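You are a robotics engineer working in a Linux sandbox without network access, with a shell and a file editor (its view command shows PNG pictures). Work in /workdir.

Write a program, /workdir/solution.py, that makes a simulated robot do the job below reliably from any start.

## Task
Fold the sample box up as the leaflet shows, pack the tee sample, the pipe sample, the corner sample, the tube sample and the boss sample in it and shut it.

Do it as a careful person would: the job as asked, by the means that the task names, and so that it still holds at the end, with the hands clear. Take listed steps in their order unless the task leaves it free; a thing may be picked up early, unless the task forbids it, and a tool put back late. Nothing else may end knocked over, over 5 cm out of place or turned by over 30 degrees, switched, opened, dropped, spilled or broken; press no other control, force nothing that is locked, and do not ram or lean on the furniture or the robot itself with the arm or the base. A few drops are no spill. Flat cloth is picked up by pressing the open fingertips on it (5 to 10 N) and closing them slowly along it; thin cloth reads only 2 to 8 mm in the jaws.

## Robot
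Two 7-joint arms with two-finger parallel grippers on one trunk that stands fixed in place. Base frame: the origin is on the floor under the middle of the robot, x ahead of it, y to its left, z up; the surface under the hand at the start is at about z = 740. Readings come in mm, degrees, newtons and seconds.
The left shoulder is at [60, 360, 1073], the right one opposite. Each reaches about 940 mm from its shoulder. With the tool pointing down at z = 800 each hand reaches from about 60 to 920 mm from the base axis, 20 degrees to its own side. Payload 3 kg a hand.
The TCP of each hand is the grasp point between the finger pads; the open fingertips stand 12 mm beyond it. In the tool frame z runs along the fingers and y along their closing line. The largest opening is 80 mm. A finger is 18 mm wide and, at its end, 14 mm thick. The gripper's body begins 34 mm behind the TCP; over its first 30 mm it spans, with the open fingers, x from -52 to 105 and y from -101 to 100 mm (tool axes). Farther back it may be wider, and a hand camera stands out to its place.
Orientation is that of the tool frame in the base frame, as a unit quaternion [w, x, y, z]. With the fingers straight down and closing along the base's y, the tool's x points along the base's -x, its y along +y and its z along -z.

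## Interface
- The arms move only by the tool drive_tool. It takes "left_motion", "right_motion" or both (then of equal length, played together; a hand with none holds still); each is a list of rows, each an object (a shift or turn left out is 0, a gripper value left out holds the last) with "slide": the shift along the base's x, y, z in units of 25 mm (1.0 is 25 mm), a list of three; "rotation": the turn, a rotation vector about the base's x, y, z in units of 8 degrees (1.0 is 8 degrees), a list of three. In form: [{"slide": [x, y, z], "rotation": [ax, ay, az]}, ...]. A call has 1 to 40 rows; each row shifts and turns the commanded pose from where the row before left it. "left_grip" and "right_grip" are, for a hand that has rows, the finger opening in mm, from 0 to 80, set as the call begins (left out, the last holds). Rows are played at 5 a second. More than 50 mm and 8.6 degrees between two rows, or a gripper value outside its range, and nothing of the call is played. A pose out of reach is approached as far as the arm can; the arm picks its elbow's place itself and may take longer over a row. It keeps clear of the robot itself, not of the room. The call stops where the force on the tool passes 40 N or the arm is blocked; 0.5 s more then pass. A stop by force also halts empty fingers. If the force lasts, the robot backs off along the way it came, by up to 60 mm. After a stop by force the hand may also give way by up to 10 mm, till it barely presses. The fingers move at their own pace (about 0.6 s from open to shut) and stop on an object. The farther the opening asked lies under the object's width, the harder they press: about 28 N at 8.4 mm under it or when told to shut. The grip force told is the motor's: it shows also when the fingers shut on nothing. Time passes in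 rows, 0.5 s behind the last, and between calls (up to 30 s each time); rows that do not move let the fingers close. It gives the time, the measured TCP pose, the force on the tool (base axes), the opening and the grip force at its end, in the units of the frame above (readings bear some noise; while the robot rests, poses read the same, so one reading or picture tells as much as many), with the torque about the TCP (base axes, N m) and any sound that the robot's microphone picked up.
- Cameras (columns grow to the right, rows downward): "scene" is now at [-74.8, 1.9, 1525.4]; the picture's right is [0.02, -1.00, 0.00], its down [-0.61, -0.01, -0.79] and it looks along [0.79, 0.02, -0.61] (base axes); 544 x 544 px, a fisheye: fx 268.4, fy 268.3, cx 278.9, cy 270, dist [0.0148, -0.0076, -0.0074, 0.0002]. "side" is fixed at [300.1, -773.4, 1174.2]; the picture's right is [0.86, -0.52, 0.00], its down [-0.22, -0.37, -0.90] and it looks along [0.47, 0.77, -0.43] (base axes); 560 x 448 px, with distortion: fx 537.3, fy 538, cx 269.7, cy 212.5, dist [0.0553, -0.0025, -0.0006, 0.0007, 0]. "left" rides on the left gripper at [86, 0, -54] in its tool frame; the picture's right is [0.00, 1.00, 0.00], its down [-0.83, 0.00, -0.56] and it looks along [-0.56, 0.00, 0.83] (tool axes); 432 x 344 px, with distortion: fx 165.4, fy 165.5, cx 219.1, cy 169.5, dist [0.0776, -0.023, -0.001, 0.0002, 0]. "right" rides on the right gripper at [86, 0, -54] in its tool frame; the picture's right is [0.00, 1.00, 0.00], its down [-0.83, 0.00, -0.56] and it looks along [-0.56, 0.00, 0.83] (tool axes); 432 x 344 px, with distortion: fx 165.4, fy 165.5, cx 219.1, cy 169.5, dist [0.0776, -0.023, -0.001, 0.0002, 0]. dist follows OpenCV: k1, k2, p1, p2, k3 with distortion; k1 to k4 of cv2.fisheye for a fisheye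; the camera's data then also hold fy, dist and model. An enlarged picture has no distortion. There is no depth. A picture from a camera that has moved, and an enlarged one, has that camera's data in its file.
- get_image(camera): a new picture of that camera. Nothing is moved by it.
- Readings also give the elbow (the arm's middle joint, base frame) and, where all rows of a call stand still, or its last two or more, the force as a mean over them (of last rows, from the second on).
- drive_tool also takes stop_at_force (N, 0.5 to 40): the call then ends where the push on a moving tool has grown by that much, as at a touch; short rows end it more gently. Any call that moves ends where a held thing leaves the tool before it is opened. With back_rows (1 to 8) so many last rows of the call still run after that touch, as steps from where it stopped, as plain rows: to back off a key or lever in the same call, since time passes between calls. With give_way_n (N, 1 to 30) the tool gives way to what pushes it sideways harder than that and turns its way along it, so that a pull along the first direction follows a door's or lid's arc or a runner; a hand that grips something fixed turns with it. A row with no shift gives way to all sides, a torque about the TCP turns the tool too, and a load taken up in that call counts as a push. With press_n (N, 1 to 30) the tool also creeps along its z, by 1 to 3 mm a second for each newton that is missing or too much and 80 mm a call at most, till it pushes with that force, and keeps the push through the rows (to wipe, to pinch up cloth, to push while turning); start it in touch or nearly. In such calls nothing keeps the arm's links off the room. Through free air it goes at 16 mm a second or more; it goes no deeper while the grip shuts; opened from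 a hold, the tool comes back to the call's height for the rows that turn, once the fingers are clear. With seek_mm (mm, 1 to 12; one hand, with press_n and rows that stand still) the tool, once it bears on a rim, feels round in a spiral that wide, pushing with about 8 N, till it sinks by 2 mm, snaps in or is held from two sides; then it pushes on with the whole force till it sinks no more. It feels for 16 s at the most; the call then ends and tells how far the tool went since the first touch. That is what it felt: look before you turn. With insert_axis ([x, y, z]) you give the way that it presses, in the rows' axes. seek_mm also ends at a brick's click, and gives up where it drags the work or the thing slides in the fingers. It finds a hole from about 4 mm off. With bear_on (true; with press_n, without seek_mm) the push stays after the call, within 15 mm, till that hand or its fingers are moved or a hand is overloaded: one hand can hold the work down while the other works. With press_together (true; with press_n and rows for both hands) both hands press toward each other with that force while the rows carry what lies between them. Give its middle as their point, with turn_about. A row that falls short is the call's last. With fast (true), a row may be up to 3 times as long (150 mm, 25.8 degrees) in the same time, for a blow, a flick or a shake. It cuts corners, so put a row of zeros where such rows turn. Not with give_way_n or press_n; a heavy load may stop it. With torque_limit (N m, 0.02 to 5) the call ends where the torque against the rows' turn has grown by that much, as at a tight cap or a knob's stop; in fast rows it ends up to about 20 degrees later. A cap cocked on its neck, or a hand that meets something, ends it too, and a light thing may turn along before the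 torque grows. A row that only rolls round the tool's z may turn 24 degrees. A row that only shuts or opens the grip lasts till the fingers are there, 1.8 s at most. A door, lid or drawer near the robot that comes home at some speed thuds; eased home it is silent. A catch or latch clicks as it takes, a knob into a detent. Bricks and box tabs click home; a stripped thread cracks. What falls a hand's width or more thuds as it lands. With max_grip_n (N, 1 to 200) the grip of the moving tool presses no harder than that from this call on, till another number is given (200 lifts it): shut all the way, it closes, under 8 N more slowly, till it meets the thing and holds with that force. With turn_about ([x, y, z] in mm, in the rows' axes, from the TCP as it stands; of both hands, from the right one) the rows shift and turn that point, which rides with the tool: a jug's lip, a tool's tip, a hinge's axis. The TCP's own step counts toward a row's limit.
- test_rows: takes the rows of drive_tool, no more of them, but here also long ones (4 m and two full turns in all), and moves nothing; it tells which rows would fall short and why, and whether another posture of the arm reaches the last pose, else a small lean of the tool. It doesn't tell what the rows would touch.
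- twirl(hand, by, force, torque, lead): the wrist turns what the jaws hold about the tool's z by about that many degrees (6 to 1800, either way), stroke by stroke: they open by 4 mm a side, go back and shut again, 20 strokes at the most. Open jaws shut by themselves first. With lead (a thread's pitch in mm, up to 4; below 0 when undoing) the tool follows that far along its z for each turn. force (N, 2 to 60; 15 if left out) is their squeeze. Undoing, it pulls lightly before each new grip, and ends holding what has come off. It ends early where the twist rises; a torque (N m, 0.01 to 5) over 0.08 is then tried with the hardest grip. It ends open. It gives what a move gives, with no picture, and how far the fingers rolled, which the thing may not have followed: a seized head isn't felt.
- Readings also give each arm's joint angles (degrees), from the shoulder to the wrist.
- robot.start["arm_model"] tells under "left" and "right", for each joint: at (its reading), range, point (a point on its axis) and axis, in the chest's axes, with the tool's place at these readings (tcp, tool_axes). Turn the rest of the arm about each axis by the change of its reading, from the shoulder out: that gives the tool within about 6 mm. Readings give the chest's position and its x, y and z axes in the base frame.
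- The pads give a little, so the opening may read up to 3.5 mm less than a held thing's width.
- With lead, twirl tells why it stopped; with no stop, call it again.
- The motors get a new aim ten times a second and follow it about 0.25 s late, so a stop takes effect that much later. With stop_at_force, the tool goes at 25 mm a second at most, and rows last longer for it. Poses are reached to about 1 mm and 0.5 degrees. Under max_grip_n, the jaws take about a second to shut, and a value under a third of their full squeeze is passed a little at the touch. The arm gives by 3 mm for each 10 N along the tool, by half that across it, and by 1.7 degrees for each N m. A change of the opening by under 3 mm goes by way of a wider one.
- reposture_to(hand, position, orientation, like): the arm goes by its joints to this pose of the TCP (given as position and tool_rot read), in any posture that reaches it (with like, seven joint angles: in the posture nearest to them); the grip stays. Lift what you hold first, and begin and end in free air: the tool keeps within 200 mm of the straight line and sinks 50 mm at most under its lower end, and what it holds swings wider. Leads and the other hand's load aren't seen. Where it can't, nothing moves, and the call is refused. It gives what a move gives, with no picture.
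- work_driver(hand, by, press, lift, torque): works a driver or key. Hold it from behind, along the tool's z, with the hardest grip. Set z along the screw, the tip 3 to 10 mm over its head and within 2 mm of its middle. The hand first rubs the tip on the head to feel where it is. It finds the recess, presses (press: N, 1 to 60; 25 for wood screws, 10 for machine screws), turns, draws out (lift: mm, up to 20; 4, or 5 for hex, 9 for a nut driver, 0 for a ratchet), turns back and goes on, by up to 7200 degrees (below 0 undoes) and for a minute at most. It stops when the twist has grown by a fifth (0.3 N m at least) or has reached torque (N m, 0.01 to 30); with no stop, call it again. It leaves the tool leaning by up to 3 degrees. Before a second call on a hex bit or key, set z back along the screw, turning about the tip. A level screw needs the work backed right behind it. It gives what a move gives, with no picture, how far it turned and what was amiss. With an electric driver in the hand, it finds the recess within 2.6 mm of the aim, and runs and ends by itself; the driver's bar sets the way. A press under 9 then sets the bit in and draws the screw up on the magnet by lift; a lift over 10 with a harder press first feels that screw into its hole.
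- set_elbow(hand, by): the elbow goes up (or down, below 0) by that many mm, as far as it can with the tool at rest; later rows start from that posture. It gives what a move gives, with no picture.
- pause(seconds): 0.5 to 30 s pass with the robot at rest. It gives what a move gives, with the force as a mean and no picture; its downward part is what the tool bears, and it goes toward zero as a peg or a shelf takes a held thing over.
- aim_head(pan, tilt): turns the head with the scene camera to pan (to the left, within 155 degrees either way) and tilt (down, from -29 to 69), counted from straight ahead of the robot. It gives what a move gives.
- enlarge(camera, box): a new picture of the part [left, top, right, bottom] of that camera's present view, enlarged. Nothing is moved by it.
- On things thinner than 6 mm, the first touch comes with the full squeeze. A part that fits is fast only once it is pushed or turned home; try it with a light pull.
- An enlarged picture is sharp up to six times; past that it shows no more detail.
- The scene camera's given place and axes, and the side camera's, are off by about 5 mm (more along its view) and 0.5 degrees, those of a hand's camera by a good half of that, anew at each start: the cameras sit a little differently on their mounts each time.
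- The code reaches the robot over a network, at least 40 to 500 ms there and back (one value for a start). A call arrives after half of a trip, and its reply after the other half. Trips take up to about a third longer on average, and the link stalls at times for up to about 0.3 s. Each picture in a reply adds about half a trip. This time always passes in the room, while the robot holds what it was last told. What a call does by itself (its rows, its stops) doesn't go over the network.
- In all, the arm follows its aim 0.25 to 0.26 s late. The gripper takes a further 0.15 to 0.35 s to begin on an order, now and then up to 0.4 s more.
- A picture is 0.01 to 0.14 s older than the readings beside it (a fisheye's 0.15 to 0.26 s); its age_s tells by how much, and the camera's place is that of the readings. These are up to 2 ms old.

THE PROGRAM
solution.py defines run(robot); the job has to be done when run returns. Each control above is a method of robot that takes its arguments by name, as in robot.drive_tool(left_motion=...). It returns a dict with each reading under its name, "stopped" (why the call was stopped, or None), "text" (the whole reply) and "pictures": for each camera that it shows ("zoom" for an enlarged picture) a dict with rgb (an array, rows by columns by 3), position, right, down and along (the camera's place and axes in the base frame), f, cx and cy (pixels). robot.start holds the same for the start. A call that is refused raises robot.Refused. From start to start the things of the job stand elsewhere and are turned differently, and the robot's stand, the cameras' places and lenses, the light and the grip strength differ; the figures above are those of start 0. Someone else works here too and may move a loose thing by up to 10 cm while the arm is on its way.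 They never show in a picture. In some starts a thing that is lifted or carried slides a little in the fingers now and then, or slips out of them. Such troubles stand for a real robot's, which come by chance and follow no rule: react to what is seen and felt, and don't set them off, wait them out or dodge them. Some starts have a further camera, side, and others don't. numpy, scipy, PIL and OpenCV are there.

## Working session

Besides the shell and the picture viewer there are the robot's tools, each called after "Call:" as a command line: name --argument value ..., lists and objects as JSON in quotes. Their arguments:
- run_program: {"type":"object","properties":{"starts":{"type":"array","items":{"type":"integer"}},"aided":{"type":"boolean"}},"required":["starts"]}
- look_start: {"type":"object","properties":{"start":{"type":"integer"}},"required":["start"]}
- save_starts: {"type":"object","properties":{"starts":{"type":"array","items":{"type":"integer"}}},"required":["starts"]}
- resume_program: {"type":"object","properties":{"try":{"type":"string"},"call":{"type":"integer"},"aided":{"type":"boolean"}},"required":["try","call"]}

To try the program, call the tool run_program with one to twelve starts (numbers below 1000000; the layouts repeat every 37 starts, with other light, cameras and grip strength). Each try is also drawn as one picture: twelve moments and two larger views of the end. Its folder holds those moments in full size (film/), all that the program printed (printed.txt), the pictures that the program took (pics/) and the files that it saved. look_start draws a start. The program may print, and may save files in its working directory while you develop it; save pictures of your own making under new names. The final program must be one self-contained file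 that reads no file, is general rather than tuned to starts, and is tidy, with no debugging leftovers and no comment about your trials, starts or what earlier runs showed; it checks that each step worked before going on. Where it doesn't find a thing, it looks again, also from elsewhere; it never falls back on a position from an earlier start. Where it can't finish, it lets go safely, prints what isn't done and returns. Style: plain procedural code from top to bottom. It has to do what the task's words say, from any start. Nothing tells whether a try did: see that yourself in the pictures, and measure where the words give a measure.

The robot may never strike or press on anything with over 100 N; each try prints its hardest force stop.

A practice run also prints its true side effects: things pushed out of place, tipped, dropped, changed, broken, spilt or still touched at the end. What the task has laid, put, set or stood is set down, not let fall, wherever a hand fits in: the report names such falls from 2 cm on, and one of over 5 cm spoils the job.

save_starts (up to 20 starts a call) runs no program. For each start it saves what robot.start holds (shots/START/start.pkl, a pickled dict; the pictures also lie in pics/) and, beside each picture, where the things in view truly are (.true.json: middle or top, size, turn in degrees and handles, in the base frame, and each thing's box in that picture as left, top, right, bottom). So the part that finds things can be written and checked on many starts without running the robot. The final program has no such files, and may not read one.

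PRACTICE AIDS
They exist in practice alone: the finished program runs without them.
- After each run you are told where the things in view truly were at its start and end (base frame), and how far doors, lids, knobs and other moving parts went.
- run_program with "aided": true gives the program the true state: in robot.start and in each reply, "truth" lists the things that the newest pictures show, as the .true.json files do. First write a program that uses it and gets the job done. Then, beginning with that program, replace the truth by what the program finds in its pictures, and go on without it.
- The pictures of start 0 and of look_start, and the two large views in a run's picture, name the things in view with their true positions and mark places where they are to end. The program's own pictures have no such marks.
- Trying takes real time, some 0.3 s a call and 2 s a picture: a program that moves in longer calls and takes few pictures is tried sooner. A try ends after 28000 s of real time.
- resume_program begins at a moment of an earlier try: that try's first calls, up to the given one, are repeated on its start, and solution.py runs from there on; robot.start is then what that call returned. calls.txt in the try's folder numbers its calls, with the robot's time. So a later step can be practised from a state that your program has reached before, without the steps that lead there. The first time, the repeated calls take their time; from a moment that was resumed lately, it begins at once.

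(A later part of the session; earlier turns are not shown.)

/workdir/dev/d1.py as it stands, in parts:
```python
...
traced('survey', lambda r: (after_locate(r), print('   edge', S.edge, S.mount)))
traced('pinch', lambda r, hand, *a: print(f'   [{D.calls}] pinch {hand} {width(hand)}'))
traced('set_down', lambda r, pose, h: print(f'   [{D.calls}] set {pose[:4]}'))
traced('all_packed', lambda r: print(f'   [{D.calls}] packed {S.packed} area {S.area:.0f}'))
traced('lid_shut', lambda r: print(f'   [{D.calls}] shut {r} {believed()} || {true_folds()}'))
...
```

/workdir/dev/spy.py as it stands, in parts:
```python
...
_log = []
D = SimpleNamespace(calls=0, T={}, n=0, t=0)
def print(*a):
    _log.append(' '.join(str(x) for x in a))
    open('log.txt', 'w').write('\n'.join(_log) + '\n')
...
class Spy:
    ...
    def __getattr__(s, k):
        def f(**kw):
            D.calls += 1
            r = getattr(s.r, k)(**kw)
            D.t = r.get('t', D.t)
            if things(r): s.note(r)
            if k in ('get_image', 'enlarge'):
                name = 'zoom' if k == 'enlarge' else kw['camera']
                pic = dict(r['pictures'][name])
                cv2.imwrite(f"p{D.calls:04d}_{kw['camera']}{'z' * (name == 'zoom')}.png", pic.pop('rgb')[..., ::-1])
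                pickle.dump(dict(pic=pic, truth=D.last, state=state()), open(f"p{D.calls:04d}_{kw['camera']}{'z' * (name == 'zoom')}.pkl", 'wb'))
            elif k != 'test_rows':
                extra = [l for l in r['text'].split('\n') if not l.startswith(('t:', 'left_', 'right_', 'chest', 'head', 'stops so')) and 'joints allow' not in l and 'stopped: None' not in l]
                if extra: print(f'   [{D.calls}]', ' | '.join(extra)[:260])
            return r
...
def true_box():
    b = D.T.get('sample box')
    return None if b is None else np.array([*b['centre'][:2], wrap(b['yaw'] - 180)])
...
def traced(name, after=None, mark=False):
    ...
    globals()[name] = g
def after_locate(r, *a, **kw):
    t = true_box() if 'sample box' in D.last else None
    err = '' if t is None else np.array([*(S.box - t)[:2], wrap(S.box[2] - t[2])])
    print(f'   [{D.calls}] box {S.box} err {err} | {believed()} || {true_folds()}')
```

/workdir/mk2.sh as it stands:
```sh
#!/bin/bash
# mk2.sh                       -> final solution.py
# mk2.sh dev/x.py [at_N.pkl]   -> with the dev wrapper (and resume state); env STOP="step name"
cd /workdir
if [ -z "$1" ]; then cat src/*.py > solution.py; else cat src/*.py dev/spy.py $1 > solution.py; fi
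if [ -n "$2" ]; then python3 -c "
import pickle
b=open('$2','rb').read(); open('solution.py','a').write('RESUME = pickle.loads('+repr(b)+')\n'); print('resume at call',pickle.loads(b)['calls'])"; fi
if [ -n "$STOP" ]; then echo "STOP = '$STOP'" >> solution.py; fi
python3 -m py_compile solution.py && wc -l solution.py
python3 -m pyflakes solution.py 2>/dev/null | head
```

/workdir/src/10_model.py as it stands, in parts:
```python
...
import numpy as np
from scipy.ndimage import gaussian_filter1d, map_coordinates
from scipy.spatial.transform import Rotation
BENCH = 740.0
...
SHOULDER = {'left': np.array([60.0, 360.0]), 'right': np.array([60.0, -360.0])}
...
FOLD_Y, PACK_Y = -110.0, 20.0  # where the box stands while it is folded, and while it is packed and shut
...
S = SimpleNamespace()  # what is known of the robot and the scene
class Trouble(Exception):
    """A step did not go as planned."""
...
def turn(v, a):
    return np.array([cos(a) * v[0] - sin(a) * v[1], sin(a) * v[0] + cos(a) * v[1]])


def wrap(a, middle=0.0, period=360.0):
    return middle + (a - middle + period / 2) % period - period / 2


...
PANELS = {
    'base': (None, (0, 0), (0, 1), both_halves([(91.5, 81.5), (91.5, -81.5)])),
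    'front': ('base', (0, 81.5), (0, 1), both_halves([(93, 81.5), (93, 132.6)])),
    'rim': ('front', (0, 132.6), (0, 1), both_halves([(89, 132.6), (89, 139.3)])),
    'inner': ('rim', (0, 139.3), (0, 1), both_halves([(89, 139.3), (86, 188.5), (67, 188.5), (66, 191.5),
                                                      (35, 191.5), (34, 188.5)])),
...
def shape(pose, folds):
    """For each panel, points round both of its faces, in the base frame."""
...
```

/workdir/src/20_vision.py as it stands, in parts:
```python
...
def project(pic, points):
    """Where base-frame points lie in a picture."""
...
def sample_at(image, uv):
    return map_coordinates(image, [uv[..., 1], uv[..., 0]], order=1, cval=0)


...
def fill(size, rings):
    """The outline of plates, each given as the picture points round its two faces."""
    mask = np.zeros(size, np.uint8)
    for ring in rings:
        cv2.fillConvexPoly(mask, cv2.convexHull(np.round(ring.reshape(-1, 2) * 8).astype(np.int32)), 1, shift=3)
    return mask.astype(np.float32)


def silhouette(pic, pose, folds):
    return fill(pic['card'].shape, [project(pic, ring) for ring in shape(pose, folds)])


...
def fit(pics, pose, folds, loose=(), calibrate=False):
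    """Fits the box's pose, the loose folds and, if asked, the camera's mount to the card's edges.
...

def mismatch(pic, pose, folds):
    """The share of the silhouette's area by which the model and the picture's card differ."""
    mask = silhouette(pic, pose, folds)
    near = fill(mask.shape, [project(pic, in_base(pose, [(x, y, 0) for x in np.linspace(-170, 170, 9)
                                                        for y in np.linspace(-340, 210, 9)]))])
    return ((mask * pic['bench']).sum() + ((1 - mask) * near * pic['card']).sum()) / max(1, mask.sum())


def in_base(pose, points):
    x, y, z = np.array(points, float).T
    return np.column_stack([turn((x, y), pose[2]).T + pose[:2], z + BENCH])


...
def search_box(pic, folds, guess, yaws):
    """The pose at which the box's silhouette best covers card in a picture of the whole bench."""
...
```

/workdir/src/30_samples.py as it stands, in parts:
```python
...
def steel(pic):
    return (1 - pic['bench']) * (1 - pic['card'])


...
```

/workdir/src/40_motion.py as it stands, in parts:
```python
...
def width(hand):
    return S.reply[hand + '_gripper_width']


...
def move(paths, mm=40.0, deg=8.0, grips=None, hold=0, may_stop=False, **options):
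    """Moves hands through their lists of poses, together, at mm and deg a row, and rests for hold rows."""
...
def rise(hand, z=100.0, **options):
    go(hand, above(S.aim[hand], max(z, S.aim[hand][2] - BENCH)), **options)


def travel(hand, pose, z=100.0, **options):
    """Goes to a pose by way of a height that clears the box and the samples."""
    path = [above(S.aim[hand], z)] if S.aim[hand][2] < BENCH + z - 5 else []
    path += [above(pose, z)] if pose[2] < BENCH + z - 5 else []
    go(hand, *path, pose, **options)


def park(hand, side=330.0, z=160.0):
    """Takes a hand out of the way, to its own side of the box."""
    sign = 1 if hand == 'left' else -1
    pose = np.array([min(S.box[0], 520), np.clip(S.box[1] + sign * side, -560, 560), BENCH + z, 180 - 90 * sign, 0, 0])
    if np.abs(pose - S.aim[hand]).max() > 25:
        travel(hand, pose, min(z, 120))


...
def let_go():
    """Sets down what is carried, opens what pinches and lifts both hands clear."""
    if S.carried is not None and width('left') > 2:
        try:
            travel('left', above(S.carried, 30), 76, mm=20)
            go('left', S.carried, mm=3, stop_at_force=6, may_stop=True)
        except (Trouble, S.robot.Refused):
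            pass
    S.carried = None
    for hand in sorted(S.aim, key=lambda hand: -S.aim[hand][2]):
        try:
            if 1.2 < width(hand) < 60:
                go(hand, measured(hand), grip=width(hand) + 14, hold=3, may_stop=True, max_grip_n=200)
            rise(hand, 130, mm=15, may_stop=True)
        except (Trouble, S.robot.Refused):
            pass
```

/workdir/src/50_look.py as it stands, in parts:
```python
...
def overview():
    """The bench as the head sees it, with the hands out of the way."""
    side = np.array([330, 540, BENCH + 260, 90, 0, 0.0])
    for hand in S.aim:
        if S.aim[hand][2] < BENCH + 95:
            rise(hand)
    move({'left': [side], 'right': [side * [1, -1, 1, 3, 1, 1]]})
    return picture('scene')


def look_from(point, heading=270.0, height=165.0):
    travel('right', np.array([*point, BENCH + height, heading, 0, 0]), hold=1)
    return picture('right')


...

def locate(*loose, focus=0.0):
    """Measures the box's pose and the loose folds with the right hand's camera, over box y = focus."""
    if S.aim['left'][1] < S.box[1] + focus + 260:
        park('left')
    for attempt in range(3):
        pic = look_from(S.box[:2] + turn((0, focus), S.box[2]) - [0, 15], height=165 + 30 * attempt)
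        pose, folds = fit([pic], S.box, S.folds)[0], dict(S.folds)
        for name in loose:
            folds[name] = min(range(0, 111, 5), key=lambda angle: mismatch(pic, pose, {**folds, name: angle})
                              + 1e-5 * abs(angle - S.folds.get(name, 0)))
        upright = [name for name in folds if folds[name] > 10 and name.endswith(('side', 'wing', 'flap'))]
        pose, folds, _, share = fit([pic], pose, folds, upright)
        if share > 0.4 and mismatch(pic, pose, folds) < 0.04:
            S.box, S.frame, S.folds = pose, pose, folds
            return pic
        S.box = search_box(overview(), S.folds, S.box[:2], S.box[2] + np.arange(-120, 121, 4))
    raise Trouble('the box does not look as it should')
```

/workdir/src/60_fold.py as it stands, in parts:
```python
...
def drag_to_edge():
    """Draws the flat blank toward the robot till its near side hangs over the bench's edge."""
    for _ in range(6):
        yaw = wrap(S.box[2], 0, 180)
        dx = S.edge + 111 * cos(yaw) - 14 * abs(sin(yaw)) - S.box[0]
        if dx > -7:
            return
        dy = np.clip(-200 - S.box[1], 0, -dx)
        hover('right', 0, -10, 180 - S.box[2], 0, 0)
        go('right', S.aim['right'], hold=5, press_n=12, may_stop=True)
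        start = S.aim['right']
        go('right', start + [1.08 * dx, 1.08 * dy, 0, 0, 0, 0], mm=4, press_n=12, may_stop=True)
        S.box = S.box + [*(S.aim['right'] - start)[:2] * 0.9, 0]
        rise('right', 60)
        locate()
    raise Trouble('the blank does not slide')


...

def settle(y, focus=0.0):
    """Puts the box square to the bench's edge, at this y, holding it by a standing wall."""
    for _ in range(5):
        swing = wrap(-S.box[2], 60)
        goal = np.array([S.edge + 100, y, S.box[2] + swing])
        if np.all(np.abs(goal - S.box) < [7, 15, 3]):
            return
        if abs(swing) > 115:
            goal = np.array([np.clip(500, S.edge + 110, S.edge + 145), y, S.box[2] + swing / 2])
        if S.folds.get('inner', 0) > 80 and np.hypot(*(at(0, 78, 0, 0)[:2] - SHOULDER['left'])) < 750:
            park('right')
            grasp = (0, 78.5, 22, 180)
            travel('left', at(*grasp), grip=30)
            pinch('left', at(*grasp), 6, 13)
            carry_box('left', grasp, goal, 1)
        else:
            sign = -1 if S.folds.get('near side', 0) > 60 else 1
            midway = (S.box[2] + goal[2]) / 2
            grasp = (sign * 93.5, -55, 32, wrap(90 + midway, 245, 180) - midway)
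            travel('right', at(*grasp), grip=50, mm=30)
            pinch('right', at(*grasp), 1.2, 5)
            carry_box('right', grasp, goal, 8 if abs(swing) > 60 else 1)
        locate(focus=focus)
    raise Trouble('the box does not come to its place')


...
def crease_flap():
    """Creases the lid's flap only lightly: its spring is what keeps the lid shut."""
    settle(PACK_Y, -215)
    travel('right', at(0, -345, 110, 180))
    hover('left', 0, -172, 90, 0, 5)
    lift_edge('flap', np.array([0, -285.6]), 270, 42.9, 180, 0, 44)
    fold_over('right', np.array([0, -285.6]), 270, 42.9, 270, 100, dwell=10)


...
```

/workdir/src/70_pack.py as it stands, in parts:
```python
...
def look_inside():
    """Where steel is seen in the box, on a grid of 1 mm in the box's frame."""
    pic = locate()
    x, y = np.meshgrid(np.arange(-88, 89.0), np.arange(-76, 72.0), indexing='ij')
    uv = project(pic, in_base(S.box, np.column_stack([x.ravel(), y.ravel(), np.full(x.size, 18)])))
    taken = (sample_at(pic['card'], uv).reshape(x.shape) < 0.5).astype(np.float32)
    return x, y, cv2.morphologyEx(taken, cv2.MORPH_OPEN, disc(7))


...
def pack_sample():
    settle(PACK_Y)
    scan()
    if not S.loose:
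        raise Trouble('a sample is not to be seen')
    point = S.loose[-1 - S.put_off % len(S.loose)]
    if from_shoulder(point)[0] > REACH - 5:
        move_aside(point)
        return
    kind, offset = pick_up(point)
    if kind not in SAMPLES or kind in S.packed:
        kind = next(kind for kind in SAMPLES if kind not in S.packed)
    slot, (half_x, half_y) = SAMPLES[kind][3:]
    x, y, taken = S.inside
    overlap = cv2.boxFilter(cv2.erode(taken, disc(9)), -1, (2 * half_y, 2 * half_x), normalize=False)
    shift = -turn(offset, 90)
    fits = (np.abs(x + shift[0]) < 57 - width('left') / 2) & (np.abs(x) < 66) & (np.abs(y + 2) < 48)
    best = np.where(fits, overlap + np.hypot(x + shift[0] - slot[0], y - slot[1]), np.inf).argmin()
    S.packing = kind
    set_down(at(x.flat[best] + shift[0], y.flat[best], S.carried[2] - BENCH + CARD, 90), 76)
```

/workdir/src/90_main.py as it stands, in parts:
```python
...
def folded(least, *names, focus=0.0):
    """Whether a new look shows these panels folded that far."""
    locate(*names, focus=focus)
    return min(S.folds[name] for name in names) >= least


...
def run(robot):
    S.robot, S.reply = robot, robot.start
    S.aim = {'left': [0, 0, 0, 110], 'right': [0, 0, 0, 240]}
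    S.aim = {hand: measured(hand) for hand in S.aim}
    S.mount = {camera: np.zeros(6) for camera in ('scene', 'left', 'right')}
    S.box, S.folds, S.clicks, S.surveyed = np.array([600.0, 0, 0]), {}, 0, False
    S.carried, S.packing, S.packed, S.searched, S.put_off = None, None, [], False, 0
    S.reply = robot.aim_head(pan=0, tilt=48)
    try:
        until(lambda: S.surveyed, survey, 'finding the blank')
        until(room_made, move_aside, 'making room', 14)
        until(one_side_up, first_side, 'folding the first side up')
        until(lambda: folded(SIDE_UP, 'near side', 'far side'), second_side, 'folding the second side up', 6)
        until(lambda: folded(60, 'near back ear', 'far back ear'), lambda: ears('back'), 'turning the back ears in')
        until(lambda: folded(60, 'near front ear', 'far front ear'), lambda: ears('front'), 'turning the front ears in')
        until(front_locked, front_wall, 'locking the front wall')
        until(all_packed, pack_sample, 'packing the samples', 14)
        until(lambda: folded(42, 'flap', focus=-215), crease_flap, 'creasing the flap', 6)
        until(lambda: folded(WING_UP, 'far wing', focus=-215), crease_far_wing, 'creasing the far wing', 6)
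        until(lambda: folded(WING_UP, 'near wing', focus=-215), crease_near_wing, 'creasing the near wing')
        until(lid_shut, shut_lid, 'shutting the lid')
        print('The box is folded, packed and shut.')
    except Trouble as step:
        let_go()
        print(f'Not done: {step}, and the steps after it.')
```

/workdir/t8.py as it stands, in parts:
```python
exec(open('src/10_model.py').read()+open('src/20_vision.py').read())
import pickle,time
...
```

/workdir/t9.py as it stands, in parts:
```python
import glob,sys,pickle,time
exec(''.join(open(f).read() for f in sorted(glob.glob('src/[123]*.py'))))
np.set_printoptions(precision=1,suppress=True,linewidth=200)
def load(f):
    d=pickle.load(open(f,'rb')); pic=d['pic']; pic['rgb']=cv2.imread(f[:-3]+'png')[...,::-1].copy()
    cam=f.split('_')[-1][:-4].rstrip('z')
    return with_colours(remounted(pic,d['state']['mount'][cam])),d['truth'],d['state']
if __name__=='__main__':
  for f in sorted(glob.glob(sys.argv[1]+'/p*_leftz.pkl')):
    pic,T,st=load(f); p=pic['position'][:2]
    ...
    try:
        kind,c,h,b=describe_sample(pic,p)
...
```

```bash
cd /workdir && cut -c1-190 runs/045_start17/log.txt
```

```text
## finding the blank call 1 t=1
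   [13] box [ 705.7 -116.3   -8.3] err [-1.3  0.7 -0.3] |  || 
   edge 500.5 {'scene': array([ 0.9,  8.3, -7.4,  0. ,  0. ,  0. ]), 'left': array([0., 0., 0., 0., 0., 0.]), 'right': array([-0.9, -0.8, -1.2, -0.4,  0.1, -0. ])}
## making room call 13 t=27
   [16] scan boss[878. 108.]e17 tee[756. 224.]e17 tube[626. 238.]e8 corner[548.  82.]e18 pipe[552. 200.]e4 5
   [22] inspect boss is boss err [-0.  -0.1] -0 tilt 0
   [25] pinch left 16.9
   [32] set [798.5 334.  757.  -17. ]
   [36] scan boss[780. 328.]e19 tee[756. 224.]e17 tube[626. 238.]e8 corner[548.  82.]e18 pipe[552. 200.]e4 5
   [42] inspect tee is tee err [-0.8  0. ] 0 tilt 0
   [45] pinch left 4.8
   [50] stopped in row 5 (left hand): the force on the tool changed by as much as was asked; the commanded pose now lies on the row's line, as far along as the tool got
   [52] set [548.5 282.  752.   90. ]
   [56] scan boss[780. 328.]e19 tube[626. 238.]e8 corner[548.  82.]e18 pipe[552. 200.]e4 tee[534. 280.]e15 5
   [59] inspect tube is tube err [ 0.1 -1.2] 0 tilt 0
   [62] pinch left 30.0
   [67] stopped in row 6 (left hand): the force on the tool changed by as much as was asked; the commanded pose now lies on the row's line, as far along as the tool got
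   [69] set [730.5 274.  752.   90. ]
   [73] scan boss[780. 328.]e19 tube[722. 276.]e9 corner[548.  82.]e18 pipe[550. 198.]e1 tee[534. 282.]e15 5
   [79] inspect corner is corner err [-2.8  0.1] -0 tilt 0
   [82] pinch left 3.8
   [87] stopped in row 6 (left hand): the force on the tool changed by as much as was asked; the commanded pose now lies on the row's line, as far along as the tool got
   [89] set [614.5 274.  752.   90. ]
   [93] scan boss[780. 330.]e19 tube[722. 276.]e9 corner[610. 272.]e19 pipe[550. 198.]e1 tee[534. 282.]e15 5
   [96] inspect pipe is pipe err [-0.8  0. ] 0 tilt 0
   [99] pinch left 41.7
   [106] set [604.5 362.  752.   90. ]
   [110] scan boss[780. 330.]e19 tube[722. 276.]e9 corner[610. 272.]e19 pipe[604. 366.]e4 tee[534. 282.]e15 5
## folding the first side up call 110 t=192
   [112] box [ 705.4 -116.6   -8.3] err [-1.6  0.4 -0.3] |  || 
   [119] box [ 611.7 -114.8   -4.6] err [-1.3  0.2  0.4] |  || 
   [133] box [ 614.6 -114.7   -4.9] err [-1.4  0.3  0.1] | ns=81 || rbe=-1 rfe=-1 rs=81
## folding the second side up call 133 t=259
   [135] box [ 614.9 -114.9   -4.9] err [-1.1  0.1  0.1] | ns=81 || rbe=-1 rfe=-1 rs=81
   [137] pinch right 2.8
   [142] box [ 597.9 -110.7   -0.5] err [-1.1  0.3 -0.5] | ns=81 || rbe=-1 rfe=-1 rs=81
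   [161] box [ 599.  -112.    -1.5] err [1.  0.  0.5] | ns=78 fs=86 || lbe=-8 lfe=-8 ls=83 rbe=-1 rfe=-1 rs=81
## turning the back ears in call 161 t=332
   [163] box [ 597.  -112.3   -1.7] err [-1.  -0.3  0.3] | ns=80 fs=84 || lbe=-8 lfe=-8 ls=83 rbe=-1 rfe=-1 rs=81
   [171] pinch right 2.1
   [178] pinch right 2.1
   [187] box [ 594.7 -112.7   -2.6] err [-1.3  0.3  0.4] | ns=81 fs=83 nbe=60 fbe=90 || lbe=90 lfe=-8 ls=84 rbe=91 rs=82
## turning the front ears in call 187 t=405
   [189] box [ 594.8 -112.8   -2.5] err [-1.2  0.2  0.5] | ns=81 fs=83 nbe=60 fbe=90 || lbe=90 lfe=-8 ls=84 rbe=91 rs=82
   [195] pinch left 2.4
   [202] pinch left 2.1
   [203] left hand out of reach, approached as far as the arm can: row 31 (row 31: joint 3, 7 at its end (1 is at the shoulder); short by 3.0 mm and 6.0 degrees)
   [211] box [ 592.9 -111.7   -1.8] err [-1.1  1.3  0.2] | ns=81 fs=84 nbe=60 fbe=90 nfe=90 ffe=90 || lbe=90 lfe=91 ls=84 rbe=91 rfe=86 rs=82
## locking the front wall call 211 t=473
   [213] box [ 592.9 -111.5   -1.8] err [-1.1  1.5  0.2] | ns=81 fs=84 nbe=60 fbe=90 nfe=90 ffe=90 || lbe=90 lfe=91 ls=84 rbe=91 rfe=86 rs=82
   [215] pinch right 2.6
   [220] box [ 596.6 -109.9   -0.2] err [-1.4  1.1 -0.2] | ns=82 fs=84 nbe=60 fbe=90 nfe=90 ffe=90 || lbe=90 lfe=90 ls=84 rbe=91 rfe=86 rs=82
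   [222] pinch right 2.4
   [235] heard: click, click
   [242] box [ 596.9 -109.9   -0.3] err [-1.1  1.1 -0.3] | ns=88 fs=90 nbe=60 fbe=90 nfe=90 ffe=90 f=90 r=79 i=100 || fw=90 iw=98 lbe=90 lfe=90 ls=90 rbe=91 rfe=90 rs=89 wt=81
## packing the samples call 242 t=550
   [244] box [ 596.8 -109.9   -0.3] err [-1.2  1.1 -0.3] | ns=88 fs=90 nbe=60 fbe=90 nfe=90 ffe=90 f=90 r=79 i=100 || fw=90 iw=98 lbe=90 lfe=90 ls=90 rbe=91 rfe=90 rs=89 wt=81
   [244] packed [] area 0
   [247] pinch left 9.4
   [253] box [600.4  20.6   0.1] err [-1.6  1.6  0.1] | ns=88 fs=90 nbe=60 fbe=90 nfe=90 ffe=90 f=90 r=79 i=100 || fw=90 iw=99 lbe=90 lfe=90 ls=90 rbe=91 rfe=90 rs=89 wt=80
   [256] scan boss[780. 328.]e19 tube[722. 276.]e9 corner[610. 272.]e19 pipe[606. 366.]e4 tee[534. 280.]e15 5
   [262] inspect tee is tee err [0. 0.] 0 tilt 0
   !! pinch [265]: Trouble the left jaws read 0.0 mm
packing the samples: the left jaws read 0.0 mm
   [270] box [600.9  20.4   0.1] err [-1.1  1.4  0.1] | ns=88 fs=91 nbe=60 fbe=90 nfe=90 ffe=90 f=90 r=79 i=100 || fw=90 iw=99 lbe=90 lfe=90 ls=90 rbe=91 rfe=90 rs=89 wt=80
   [270] packed [] area 0
   [273] scan boss[780. 330.]e19 tube[722. 276.]e9 corner[610. 274.]e19 pipe[606. 368.]e6 tee[574. 206.]e16 5
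   [279] inspect tee is tee err [-0.8 -0.5] 0 tilt 0
   [282] pinch left 4.5
   [287] stopped in row 6 (left hand): the force on the tool changed by as much as was asked; the commanded pose now lies on the row's line, as far along as the tool got
   [289] set [548.8  50.2 755.   90.1]
   [292] box [600.8  20.5   0. ] err [-1.2  1.5  0. ] | ns=88 fs=91 nbe=60 fbe=90 nfe=90 ffe=90 f=90 r=79 i=100 || fw=90 iw=99 lbe=90 lfe=90 ls=90 rbe=91 rfe=90 rs=89 wt=80
   [292] packed ['tee'] area 1470
   [295] scan boss[780. 328.]e19 tube[722. 276.]e9 corner[610. 274.]e19 pipe[604. 366.]e4 4
   [298] inspect pipe is pipe err [-0.6 -0.6] -0 tilt 0
   [301] pinch left 41.8
   [308] set [630.8  -9.5 755.   90. ]
   [311] box [600.6  20.4   0.1] err [-1.4  1.4  0.1] | ns=88 fs=91 nbe=60 fbe=90 nfe=90 ffe=90 f=90 r=79 i=100 || fw=90 iw=99 lbe=90 lfe=90 ls=90 rbe=91 rfe=90 rs=89 wt=80
   [311] packed ['tee', 'pipe'] area 2225
   [314] scan boss[780. 328.]e19 tube[722. 276.]e9 corner[610. 272.]e19 3
   [320] inspect corner is corner err [-2.  0.] 0 tilt 0
   [323] pinch left 3.8
   [330] set [650.5  50.5 755.   90.1]
   [333] box [600.5  20.3   0.2] err [-1.5  1.3  0.2] | ns=88 fs=91 nbe=60 fbe=90 nfe=90 ffe=90 f=90 r=79 i=100 || fw=90 iw=99 lbe=90 lfe=90 ls=90 rbe=91 rfe=90 rs=89 wt=80
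   [333] packed ['tee', 'pipe', 'corner'] area 3482
   [336] scan boss[780. 328.]e19 tube[722. 276.]e9 2
   [339] inspect tube is tube err [ 0.2 -0.5] 0 tilt 0
   [342] pinch left 29.7
   [349] set [568.6  -9.8 755.   90.2]
   [352] box [600.2  20.4   0.2] err [-1.8  1.4  0.2] | ns=88 fs=90 nbe=60 fbe=90 nfe=90 ffe=90 f=90 r=79 i=100 || fw=90 iw=99 lbe=90 lfe=90 ls=90 rbe=91 rfe=90 rs=89 wt=80
   [352] packed ['tee', 'pipe', 'corner', 'tube'] area 5544
   [355] scan boss[780. 328.]e19 1
   [361] inspect boss is boss err [-0.1 -0.4] -0 tilt 0
   [364] pinch left 17.3
   [369] stopped in row 6 (left hand): the force on the tool changed by as much as was asked; the commanded pose now lies on the row's line, as far along as the tool got
   [371] set [595.1  50.4 755.   90.2]
   [374] box [600.5  20.4   0.2] err [-1.5  1.4  0.2] | ns=88 fs=90 nbe=60 fbe=90 nfe=90 ffe=90 f=90 r=79 i=100 || fw=90 iw=99 lbe=90 lfe=90 ls=90 rbe=91 rfe=90 rs=89 wt=80
   [374] packed ['tee', 'pipe', 'corner', 'tube', 'boss'] area 7160
## creasing the flap call 374 t=815
   [376] box [600.4  19.3   0.3] err [-1.6  0.3  0.3] | ns=88 fs=90 nbe=60 fbe=90 nfe=90 ffe=90 f=90 r=79 i=100 || lbe=90 ls=90 rbe=91 rs=89
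   [378] left hand out of reach, approached as far as the arm can: row 12 (row 12: joint 1 at its end (1 is at the shoulder); short by 35.0 mm and 0.0 degrees)
creasing the flap: the left hand fell short
   [384] box [600.3  19.3   0.3] err [-1.7  0.3  0.3] | ns=88 fs=90 nbe=60 fbe=90 nfe=90 ffe=90 f=90 r=79 i=100 || lbe=90 ls=90 rbe=91 rs=89
   [386] left hand out of reach, approached as far as the arm can: row 12 (row 12: joint 1 at its end (1 is at the shoulder); short by 32.0 mm and 0.0 degrees)
creasing the flap: the left hand fell short
   [392] box [600.3  19.3   0.3] err [-1.7  0.3  0.3] | ns=88 fs=90 nbe=60 fbe=90 nfe=90 ffe=90 f=90 r=79 i=100 || lbe=90 ls=90 rbe=91 rs=89
   [394] left hand out of reach, approached as far as the arm can: row 12 (row 12: joint 1 at its end (1 is at the shoulder); short by 33.0 mm and 0.0 degrees)
creasing the flap: the left hand fell short
   [399] box [600.3  19.1   0.3] err [-1.7  0.1  0.3] | ns=88 fs=90 nbe=60 fbe=90 nfe=90 ffe=90 f=90 r=79 i=100 || lbe=90 rbe=91 rs=89 wt=80
   [401] left hand out of reach, approached as far as the arm can: row 12 (row 12: joint 1 at its end (1 is at the shoulder); short by 32.0 mm and 0.0 degrees)
creasing the flap: the left hand fell short
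   [406] box [600.4  19.2   0.3] err [-1.6  0.2  0.3] | ns=88 fs=90 nbe=60 fbe=90 nfe=90 ffe=90 f=90 r=79 i=100 || lbe=90 rbe=91 rs=89 wt=80
   [408] left hand out of reach, approached as far as the arm can: row 12 (row 12: joint 1 at its end (1 is at the shoulder); short by 33.0 mm and 0.0 degrees)
creasing the flap: the left hand fell short
   [413] box [600.3  19.3   0.3] err [-1.7  0.3  0.3] | ns=88 fs=90 nbe=60 fbe=90 nfe=90 ffe=90 f=90 r=79 i=100 || lbe=90 ls=90 rbe=91 rs=89
   [415] left hand out of reach, approached as far as the arm can: row 12 (row 12: joint 1 at its end (1 is at the shoulder); short by 34.0 mm and 0.0 degrees)
creasing the flap: the left hand fell short
   [420] box [600.5  19.2   0.3] err [-1.5  0.2  0.3] | ns=88 fs=90 nbe=60 fbe=90 nfe=90 ffe=90 f=90 r=79 i=100 || lbe=90 ls=90 rbe=91 rs=89
Not done: creasing the flap, and the steps after it.
t=928
```

```bash
cd /workdir && cut -c1-190 runs/045_start3/log.txt | grep -v -e pinch -e inspect | tail -48
```

```text
   [63] set [483.5 274.  752.   90. ]
   [67] scan corner[710.  24.]e13 pipe[734. 164.]e13 tube[438.  -6.]e7 boss[550. 264.]e11 tee[484. 268.]e9 5
   [78] stopped in row 6 (left hand): the force on the tool changed by as much as was asked; the commanded pose now lies on the row's line, as far along as the tool got
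   [80] set [719.5 244.  752.   90. ]
   [84] scan corner[710.  24.]e13 pipe[734. 164.]e13 tube[722. 234.]e9 boss[550. 264.]e11 tee[484. 268.]e9 5
## folding the first side up call 84 t=182
   [86] box [ 625.5 -305.7    1. ] err [ 0.5 -1.7 -0. ] |  || 
   [94] box [ 526.6 -213.2    3.6] err [-0.4 -1.2 -0.4] |  || 
   [101] box [ 515.1 -202.2    4. ] err [ 0.1 -1.2  0. ] |  || 
   [113] box [ 516.4 -202.7    3.6] err [-0.6 -0.7 -0.4] | ns=82 || rs=82
## folding the second side up call 113 t=275
   [115] box [ 516.3 -202.5    3.6] err [-0.7 -0.5 -0.4] | ns=82 || rs=82
   [123] box [ 499.8 -111.4    0.1] err [-0.2 -1.4  0.1] | ns=81 || rs=82
   [139] left hand out of reach, approached as far as the arm can: row 4 (row 4: the arm would meet the other arm; short by 7.0 mm and 0.0 degrees)
   !! locate [139]: Trouble the left hand fell short
folding the second side up: the left hand fell short
   [140] left hand out of reach, approached as far as the arm can: row 1 (row 1: the arm would meet the other arm; short by 7.0 mm and 0.0 degrees)
   [144] box [ 511.3 -113.5   -1.1] err [12.3 -1.5 -0.1] | ns=62 fs=97 || lbe=-8 lfe=-8 ls=83 rs=82
   [151] box [ 512.4 -112.2   -0.4] err [12.4 -2.2 -0.4] | ns=62 fs=97 || lbe=-8 lfe=-8 ls=83 rs=82
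   [158] box [ 512.1 -110.3   -0.3] err [12.1 -1.3 -0.3] | ns=63 fs=97 || lbe=-8 lfe=-8 ls=83 rs=82
   [165] box [ 512.  -111.    -0.1] err [12.  -2.  -0.1] | ns=63 fs=97 || lbe=-8 lfe=-8 ls=82 rs=82
   [172] box [ 512.9 -109.6   -0.1] err [11.9 -0.6 -0.1] | ns=63 fs=96 || lbe=-8 lfe=-8 ls=82 rs=82
   [179] box [ 512.8 -110.8   -0.2] err [11.8 -0.8 -0.2] | ns=63 fs=96 || lbe=-8 lfe=-8 ls=82 rs=82
folding the second side up: the box does not come to its place
   [184] box [ 515.7 -113.    -0.3] err [14.7 -3.  -0.3] | ns=56 fs=99 || lbe=-8 lfe=-8 ls=82 rs=82
   [191] box [ 517.4 -111.6   -0.1] err [15.4 -3.6 -0.1] | ns=56 fs=100 || lbe=-8 lfe=-8 ls=83 rs=82
   [198] box [ 518.6 -108.9    0. ] err [14.6 -2.9  0. ] | ns=56 fs=100 || lbe=-8 lfe=-8 ls=83 rs=82
   [205] box [ 518.7 -107.7   -0. ] err [14.7 -1.7 -0. ] | ns=57 fs=100 || lbe=-8 lfe=-8 ls=83 rs=81
   [212] box [ 517.1 -109.2   -0. ] err [15.1 -1.2 -0. ] | ns=56 fs=100 || lbe=-8 lfe=-8 ls=83 rs=81
   [219] box [ 519.3 -111.7    0. ] err [14.3 -1.7  0. ] | ns=56 fs=100 || lbe=-8 lfe=-8 ls=83 rs=81
folding the second side up: the box does not come to its place
   [224] box [ 520.7 -111.8    0.1] err [15.7 -1.8  0.1] | ns=51 fs=101 || lbe=-8 lfe=-8 ls=83 rs=81
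   [231] box [ 519.  -112.1    0.1] err [16.  -4.1  0.1] | ns=52 fs=102 || lbe=-8 lfe=-8 ls=83 rs=81
   [238] box [ 520.8 -108.6   -0.2] err [16.8 -4.6 -0.2] | ns=51 fs=102 || lbe=-8 lfe=-8 ls=83 rs=81
   [245] box [ 520.6 -109.6   -0.3] err [16.6 -4.6 -0.3] | ns=52 fs=102 || lbe=-8 lfe=-8 ls=83 rs=81
   [252] box [ 521.  -106.8   -0.3] err [16.  -1.8 -0.3] | ns=51 fs=102 || lbe=-8 lfe=-8 ls=83 rs=81
   [259] box [ 519.2 -109.1    0.2] err [16.2 -1.1  0.2] | ns=51 fs=102 || lbe=-8 lfe=-8 ls=83 rs=81
folding the second side up: the box does not come to its place
   [264] box [ 519.4 -110.4    0.2] err [16.4 -2.4  0.2] | ns=45 fs=102 || lbe=-8 lfe=-8 ls=83 rs=81
   [271] box [ 521.4 -108.9    0.1] err [18.4 -1.9  0.1] | ns=45 fs=103 || lbe=-8 lfe=-8 ls=83 rs=81
   [278] box [ 521.7 -109.4   -0.6] err [17.7 -0.4 -0.6] | ns=44 fs=103 || lbe=-8 lfe=-8 ls=83 rs=81
   [285] box [ 520.8 -109.5    0.3] err [17.8 -0.5  0.3] | ns=44 fs=104 || lbe=-8 lfe=-8 ls=83 rs=80
   [292] box [ 521.5 -110.7   -0.1] err [18.5 -0.7 -0.1] | ns=42 fs=104 || lbe=-8 lfe=-8 ls=83 rs=80
   [303] box [ 521.  -111.1    0.3] err [18.  -1.1  0.3] | ns=42 fs=103 || lbe=-8 lfe=-8 ls=83 rs=80
folding the second side up: the box does not come to its place
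   [308] box [ 520.  -112.6    0.3] err [17.  -2.6  0.3] | ns=40 fs=102 || lbe=-8 lfe=-8 ls=83 rs=80
Not done: folding the second side up, and the steps after it.
t=739
```

```bash
cd /workdir && python3 - <<'EOF'
import pickle,numpy as np
np.set_printoptions(precision=1,suppress=True)
for k in (0,3,17):
    st=pickle.load(open(f'shots/{k}/start.pkl','rb'))
    for h in ('left','right'):
        m=st['arm_model'][h]
        if k==0: print(h,[(j['range'],np.round(j['axis'],1).tolist()) for j in m['joints']] if 'joints' in m else m)
        print(k,h,st[h+'_joint angles'],st[h+'_position'])
EOF
sed -n '376,379p' runs/045_start17/calls.txt | cut -c1-300
cat > t12.py <<'EOF'
from t9 import *
def overlay(pic,pose,folds):
    im=cv2.resize(pic['rgb'],None,fx=2,fy=2,interpolation=cv2.INTER_CUBIC)
    for r in shape(pose,folds):
        for f in r: cv2.polylines(im,[np.round((project(pic,f)*2+.5)*8).astype(np.int32)],True,(255,255,0),1,cv2.LINE_AA,3)
    return im
if __name__=='__main__':
    pic,T,st=load('runs/045_start3/p0151_right.pkl')
    a=overlay(pic,st['box'],st['folds'])
    pic,T,st=load('runs/045_start17/p0110_scenez.pkl')
    b=pic['rgb'].copy(); b2=b.copy(); b2[steel(pic)>.5]=(255,0,255)
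    b=np.hstack([b[150:400,:400],b2[150:400,:400]]); 
    W=np.zeros((688,864+800,3),np.uint8); W[:,:864]=a; W[:250,864:]=b; W[300:644,864:864+432]=load('runs/045_start3/p0151_right.pkl')[0]['card'][...,None]*255
    cv2.imwrite('pics/s.png',W[...,::-1])
EOF
python3 t12.py
```

```text
left {'at': [2.74, -8.05, 3.53, 131.22, 0.59, 56.81, 5.92], 'range': [[-164.0, 164.0], [-99.0, 99.0], [-164.0, 164.0], [6.0, 174.0], [-164.0, 164.0], [-33.0, 179.0], [-209.0, 119.0]], 'point': [[60.0, 360.0, 0.0], [60.0, 360.0, 0.0], [15.8, 362.1, 312.9], [97.0, 353.1, 324.4], [461.5, 314.5, 183.3], [461.5, 314.5, 183.3], [549.0, 305.5, 76.3]], 'axis': [[0.0, 0.0, -1.0], [0.0477, 0.9989, 0.0], [0.1399, -0.0067, -0.9901], [0.1086, 0.9941, 0.0086], [-0.8325, 0.0862, 0.5473], [0.103, 0.9947, 0.0], [0.0, 0.0, 1.0]], 'slides': [False, False, False, False, False, False, False], 'tcp': [549.0, 305.5, -23.7], 'tool_axes': [[-1.0, -0.0001, 0.0], [-0.0001, 1.0, 0.0], [0.0, 0.0, -1.0]]}
0 left [2.7, -8.1, 3.5, 131.2, 0.6, 56.8, 5.9] [549.0, 305.4, 1049.1]
right {'at': [12.58, 11.81, 5.21, 107.21, -1.22, 61.03, 18.27], 'range': [[-164.0, 164.0], [-99.0, 99.0], [-164.0, 164.0], [6.0, 174.0], [-164.0, 164.0], [-33.0, 179.0], [-209.0, 119.0]], 'point': [[60.0, -360.0, 0.0], [60.0, -360.0, 0.0], [123.1, -345.9, 309.3], [200.0, -321.1, 292.5], [557.5, -204.9, 178.7], [557.5, -204.9, 178.7], [641.1, -177.3, 71.8]], 'axis': [[0.0, 0.0, 1.0], [-0.2178, 0.976, 0.0], [0.1997, 0.0446, 0.9789], [-0.3036, 0.9526, 0.0186], [0.8309, 0.2743, -0.4842], [-0.3135, 0.9496, 0.0], [0.0002, 0.0, -1.0]], 'slides': [False, False, False, False, False, False, False], 'tcp': [641.1, -177.3, -28.2], 'tool_axes': [[-1.0, 0.0, -0.0002], [0.0, 1.0, 0.0], [0.0002, 0.0, -1.0]]}
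0 right [12.6, 11.8, 5.2, 107.2, -1.2, 61.0, 18.3] [641.1, -177.2, 1044.8]
3 left [21.2, 3.0, 6.4, 128.1, -0.4, 48.9, 27.9] [530.1, 114.1, 987.2]
3 right [7.2, -0.7, 4.3, 132.5, 0.1, 48.2, 11.4] [557.6, -259.4, 988.5]
17 left [2.8, 1.3, -0.3, 129.8, 0.0, 48.9, 2.4] [581.0, 337.7, 989.6]
17 right [4.9, 10.5, 4.5, 118.2, -1.0, 51.3, 10.0] [630.4, -267.3, 985.8]
376 818.3 s get_image
377 822.3 s drive_tool
378 825.6 s drive_tool
379 827.0 s drive_tool
```

View /workdir/pics/s.png

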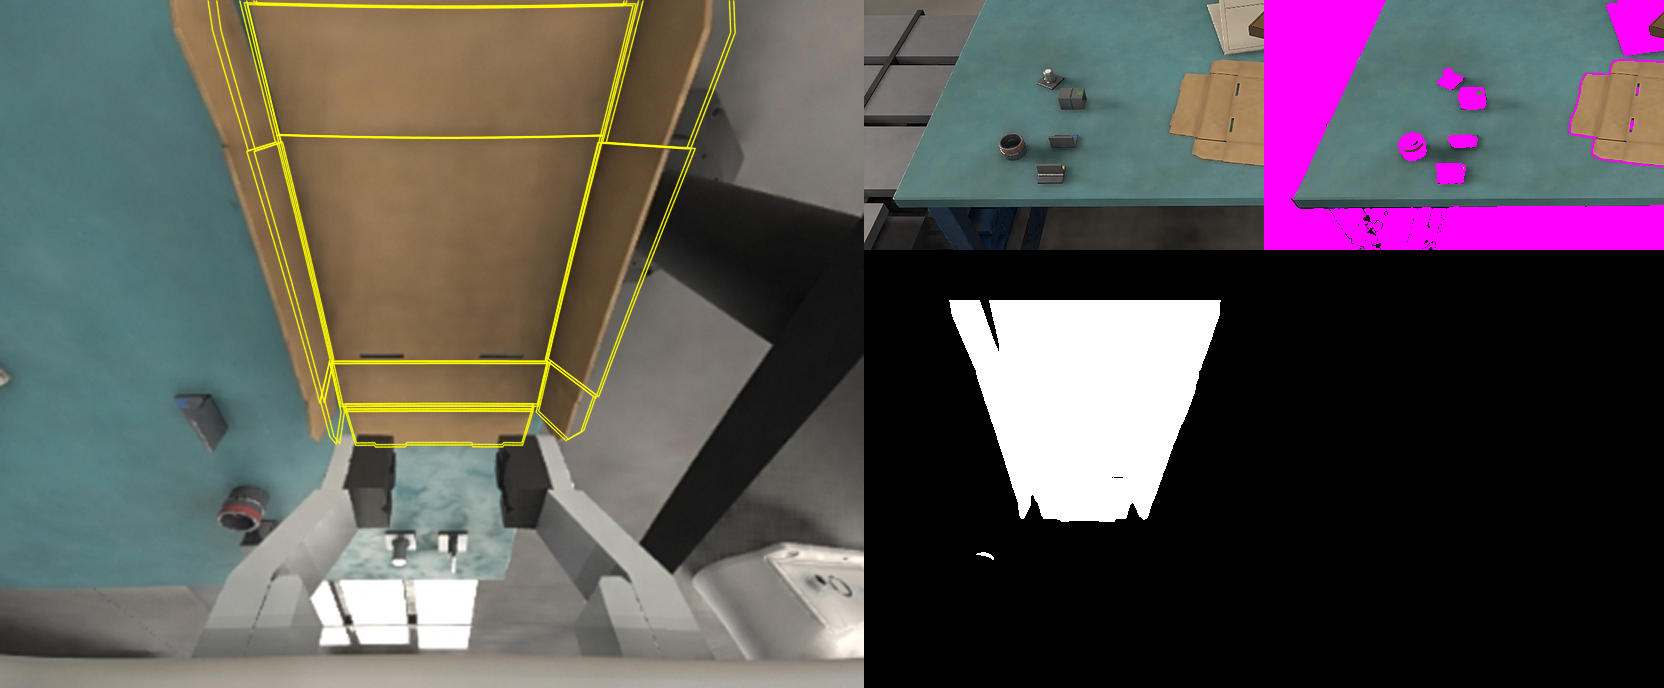

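```bash
cd /workdir && python3 - <<'EOF'
import re
def sub(p,a,b,n=1):
    s=open(p).read(); assert a in s,(p,a); open(p,'w').write(s.replace(a,b))
p='src/50_look.py'; s=open(p).read()
s=s[:s.index('def locate(')]+'''def locate(*loose):
    """Measures the box's pose and the loose folds from two places with the right hand's camera."""
    for attempt in range(3):
        points = [S.box[:2] + turn((0, y), S.box[2]) - [0, 15] for y in (-210, 0)]
        points = sorted(np.clip(points, [400, -520], [760, 300]), key=lambda point: point[1])
        if S.aim['left'][1] < points[1][1] + 275:
            park('left', points[1][1] + 345)
        pics = [look_from(point, height=165 + 25 * attempt) for point in points]
        pose, folds = S.box, dict(S.folds)
        for _ in range(2):
            for name in loose:
                angles = (0, 20, 40, 90) if name.endswith('ear') else range(0, 111, 10)
                folds[name] = min(angles, key=lambda angle: mismatch(pics, pose, {**folds, name: angle}))
            upright = [name for name in folds if folds[name] and name.endswith(('side', 'wing', 'flap'))]
            pose, folds, _, S.share = fit(pics, pose, folds, upright)
        if S.share > 0.5 and mismatch(pics, pose, folds) < 0.04:
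            S.box, S.frame, S.folds = pose, pose, folds
            return pics[1]
        S.box = search_box(overview(), S.folds, S.box[:2], S.box[2] + np.arange(-120, 121, 4))
    raise Trouble('the box does not look as it should')
'''
s=s.replace("""    move({'left': [side], 'right': [side * [1, -1, 1, 3, 1, 1]]})
""","""    move({'left': [side], 'right': [side * [1, -1, 1, 3, 1, 1]]})
    for hand in S.aim:
        untwist(hand)
""")
open(p,'w').write(s)
sub('src/20_vision.py','''def mismatch(pic, pose, folds):
    """The share of the silhouette's area by which the model and the picture's card differ."""
    mask = silhouette(pic, pose, folds)
    near = fill(mask.shape, [project(pic, in_base(pose, [(x, y, 0) for x in np.linspace(-170, 170, 9)
                                                        for y in np.linspace(-340, 210, 9)]))])
    return ((mask * pic['bench']).sum() + ((1 - mask) * near * pic['card']).sum()) / max(1, mask.sum())
''','''def mismatch(pics, pose, folds):
    """The share of the silhouette's area by which the model and the pictures' card differ."""
    around = in_base(pose, [(x, y, 0) for x in np.linspace(-180, 180, 9) for y in np.linspace(-350, 220, 9)])
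    wrong, area = 0, 1
    for pic in pics:
        mask = silhouette(pic, pose, folds)
        near = fill(mask.shape, [project(pic, around)])
        wrong += (mask * (0.5 - 0.5 * pic['card'] + 0.5 * pic['bench']) + (1 - mask) * near * pic['card']).sum()
        area += mask.sum()
    return wrong / area
''')
sub('src/40_motion.py','''def park(hand, side=330.0, z=160.0):
    """Takes a hand out of the way, to its own side of the box."""
    sign = 1 if hand == 'left' else -1
    pose = np.array([min(S.box[0], 520), np.clip(S.box[1] + sign * side, -560, 560), BENCH + z, 180 - 90 * sign, 0, 0])
    if np.abs(pose - S.aim[hand]).max() > 25:
        travel(hand, pose, min(z, 120))
''','''def untwist(hand):
    """Brings the elbow back over the line from shoulder to hand, where it has wandered off."""
    joints = S.reply[hand + '_joint angles']
    if abs(joints[2]) > 35:
        sign = 1 if hand == 'right' else -1
        way = np.degrees(np.arctan2(*(S.aim[hand][:2] - SHOULDER[hand])[::-1]))
        like = [sign * way, joints[1], 0, joints[3], 0, joints[5], sign * (way + 180 - S.aim[hand][3])]
        S.reply = S.robot.reposture_to(hand=hand, position=list(S.reply[hand + '_position']),
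                                       orientation=list(S.reply[hand + '_tool_rot']), like=list(map(float, like)))


def park(hand, y=None):
    """Takes a hand out of the way, to its own side of the box."""
    sign = 1 if hand == 'left' else -1
    y = S.box[1] + 330 * sign if y is None else y
    pose = np.array([590, np.clip(y, -560, 560), BENCH + 150, 180 - 90 * sign, 0, 0])
    if np.abs(pose - S.aim[hand]).max() > 25:
        travel(hand, pose, 78)
    untwist(hand)
''')
sub('src/40_motion.py',"rise(hand, 130, mm=15, may_stop=True)","rise(hand, 80, mm=15, may_stop=True)")
sub('src/50_look.py',"""        if S.aim[hand][2] < BENCH + 95:
            rise(hand)""","""        if S.aim[hand][2] < BENCH + 73:
            rise(hand, 78)""")
p='src/60_fold.py'; s=open(p).read()
s=s.replace("def settle(y, focus=0.0):","def settle(y):").replace("locate(focus=focus)","locate()").replace("settle(PACK_Y, -215)","settle(PACK_Y)")
open(p,'w').write(s)
p='src/90_main.py'; s=open(p).read()
s=s.replace(", focus=-215","").replace(", focus=0.0","").replace(", focus=focus","").replace("mismatch(pic,","mismatch([pic],")
open(p,'w').write(s)
sub('src/70_pack.py',"""    taken = (sample_at(pic['card'], uv).reshape(x.shape) < 0.5).astype(np.float32)
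""","""    taken = binary_fill_holes(sample_at(pic['card'], uv).reshape(x.shape) < 0.5).astype(np.float32)
""")
sub('src/10_model.py',"import gaussian_filter1d","import binary_fill_holes, gaussian_filter1d")
p='dev/spy.py'; s=open(p).read()
s=s[:s.index('def after_locate')]+'''ALIAS = {'near': 'right', 'far': 'left'}
def true_fold(name):
    w = name.split()
    key = {'front': 'front wall', 'rim': 'wall top', 'inner': 'inner wall', 'back': 'back wall', 'lid': 'lid', 'flap': 'lid flap'}.get(name) or ' '.join([ALIAS[w[0]], *w[1:]]).replace('wing', 'lid wing')
    return D.T.get(key, {}).get('now', float('nan'))
def after_locate(r, *a, **kw):
    t = true_box()
    err = '' if t is None else np.array([*(S.box - t)[:2], wrap(S.box[2] - t[2])])
    folds = ' '.join(f"{''.join(w[0] for w in k.split())}={S.folds.get(k, 0):.0f}/{true_fold(k):.0f}" for k in PANELS if k in a or abs(S.folds.get(k, 0) - true_fold(k)) > 9)
    print(f"   [{D.calls}] box {S.box.round()} err {err} {getattr(S, 'share', 0):.2f} {folds}")
'''
s=s.replace("""                if extra: print""","""                q = {h: r.get(h + '_joint angles') for h in ('left', 'right')}
                for h in q:
                    if q[h] is not None and (k == 'reposture_to' and h == kw['hand'] or abs(q[h][2]) > 70 and abs(q[h][2] - D.q3.get(h, 0)) > 25): D.q3[h] = q[h][2]; extra.append(f'{k} {h} {np.round(q[h])}')
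                extra = [l for l in extra if 'by as much as was asked' not in l]
                if extra: print""").replace("n=0, t=0)","n=0, t=0, q3={})")
open(p,'w').write(s)
sub('dev/d1.py',"traced('pinch', lambda r, hand, *a: print(f'   [{D.calls}] pinch {hand} {width(hand)}'))\n","")
sub('dev/d1.py',"traced('set_down', lambda r, pose, h: print(f'   [{D.calls}] set {pose[:4]}'))\n","")
EOF
./mk2.sh dev/d1.py
```

```text
1226 solution.py
```

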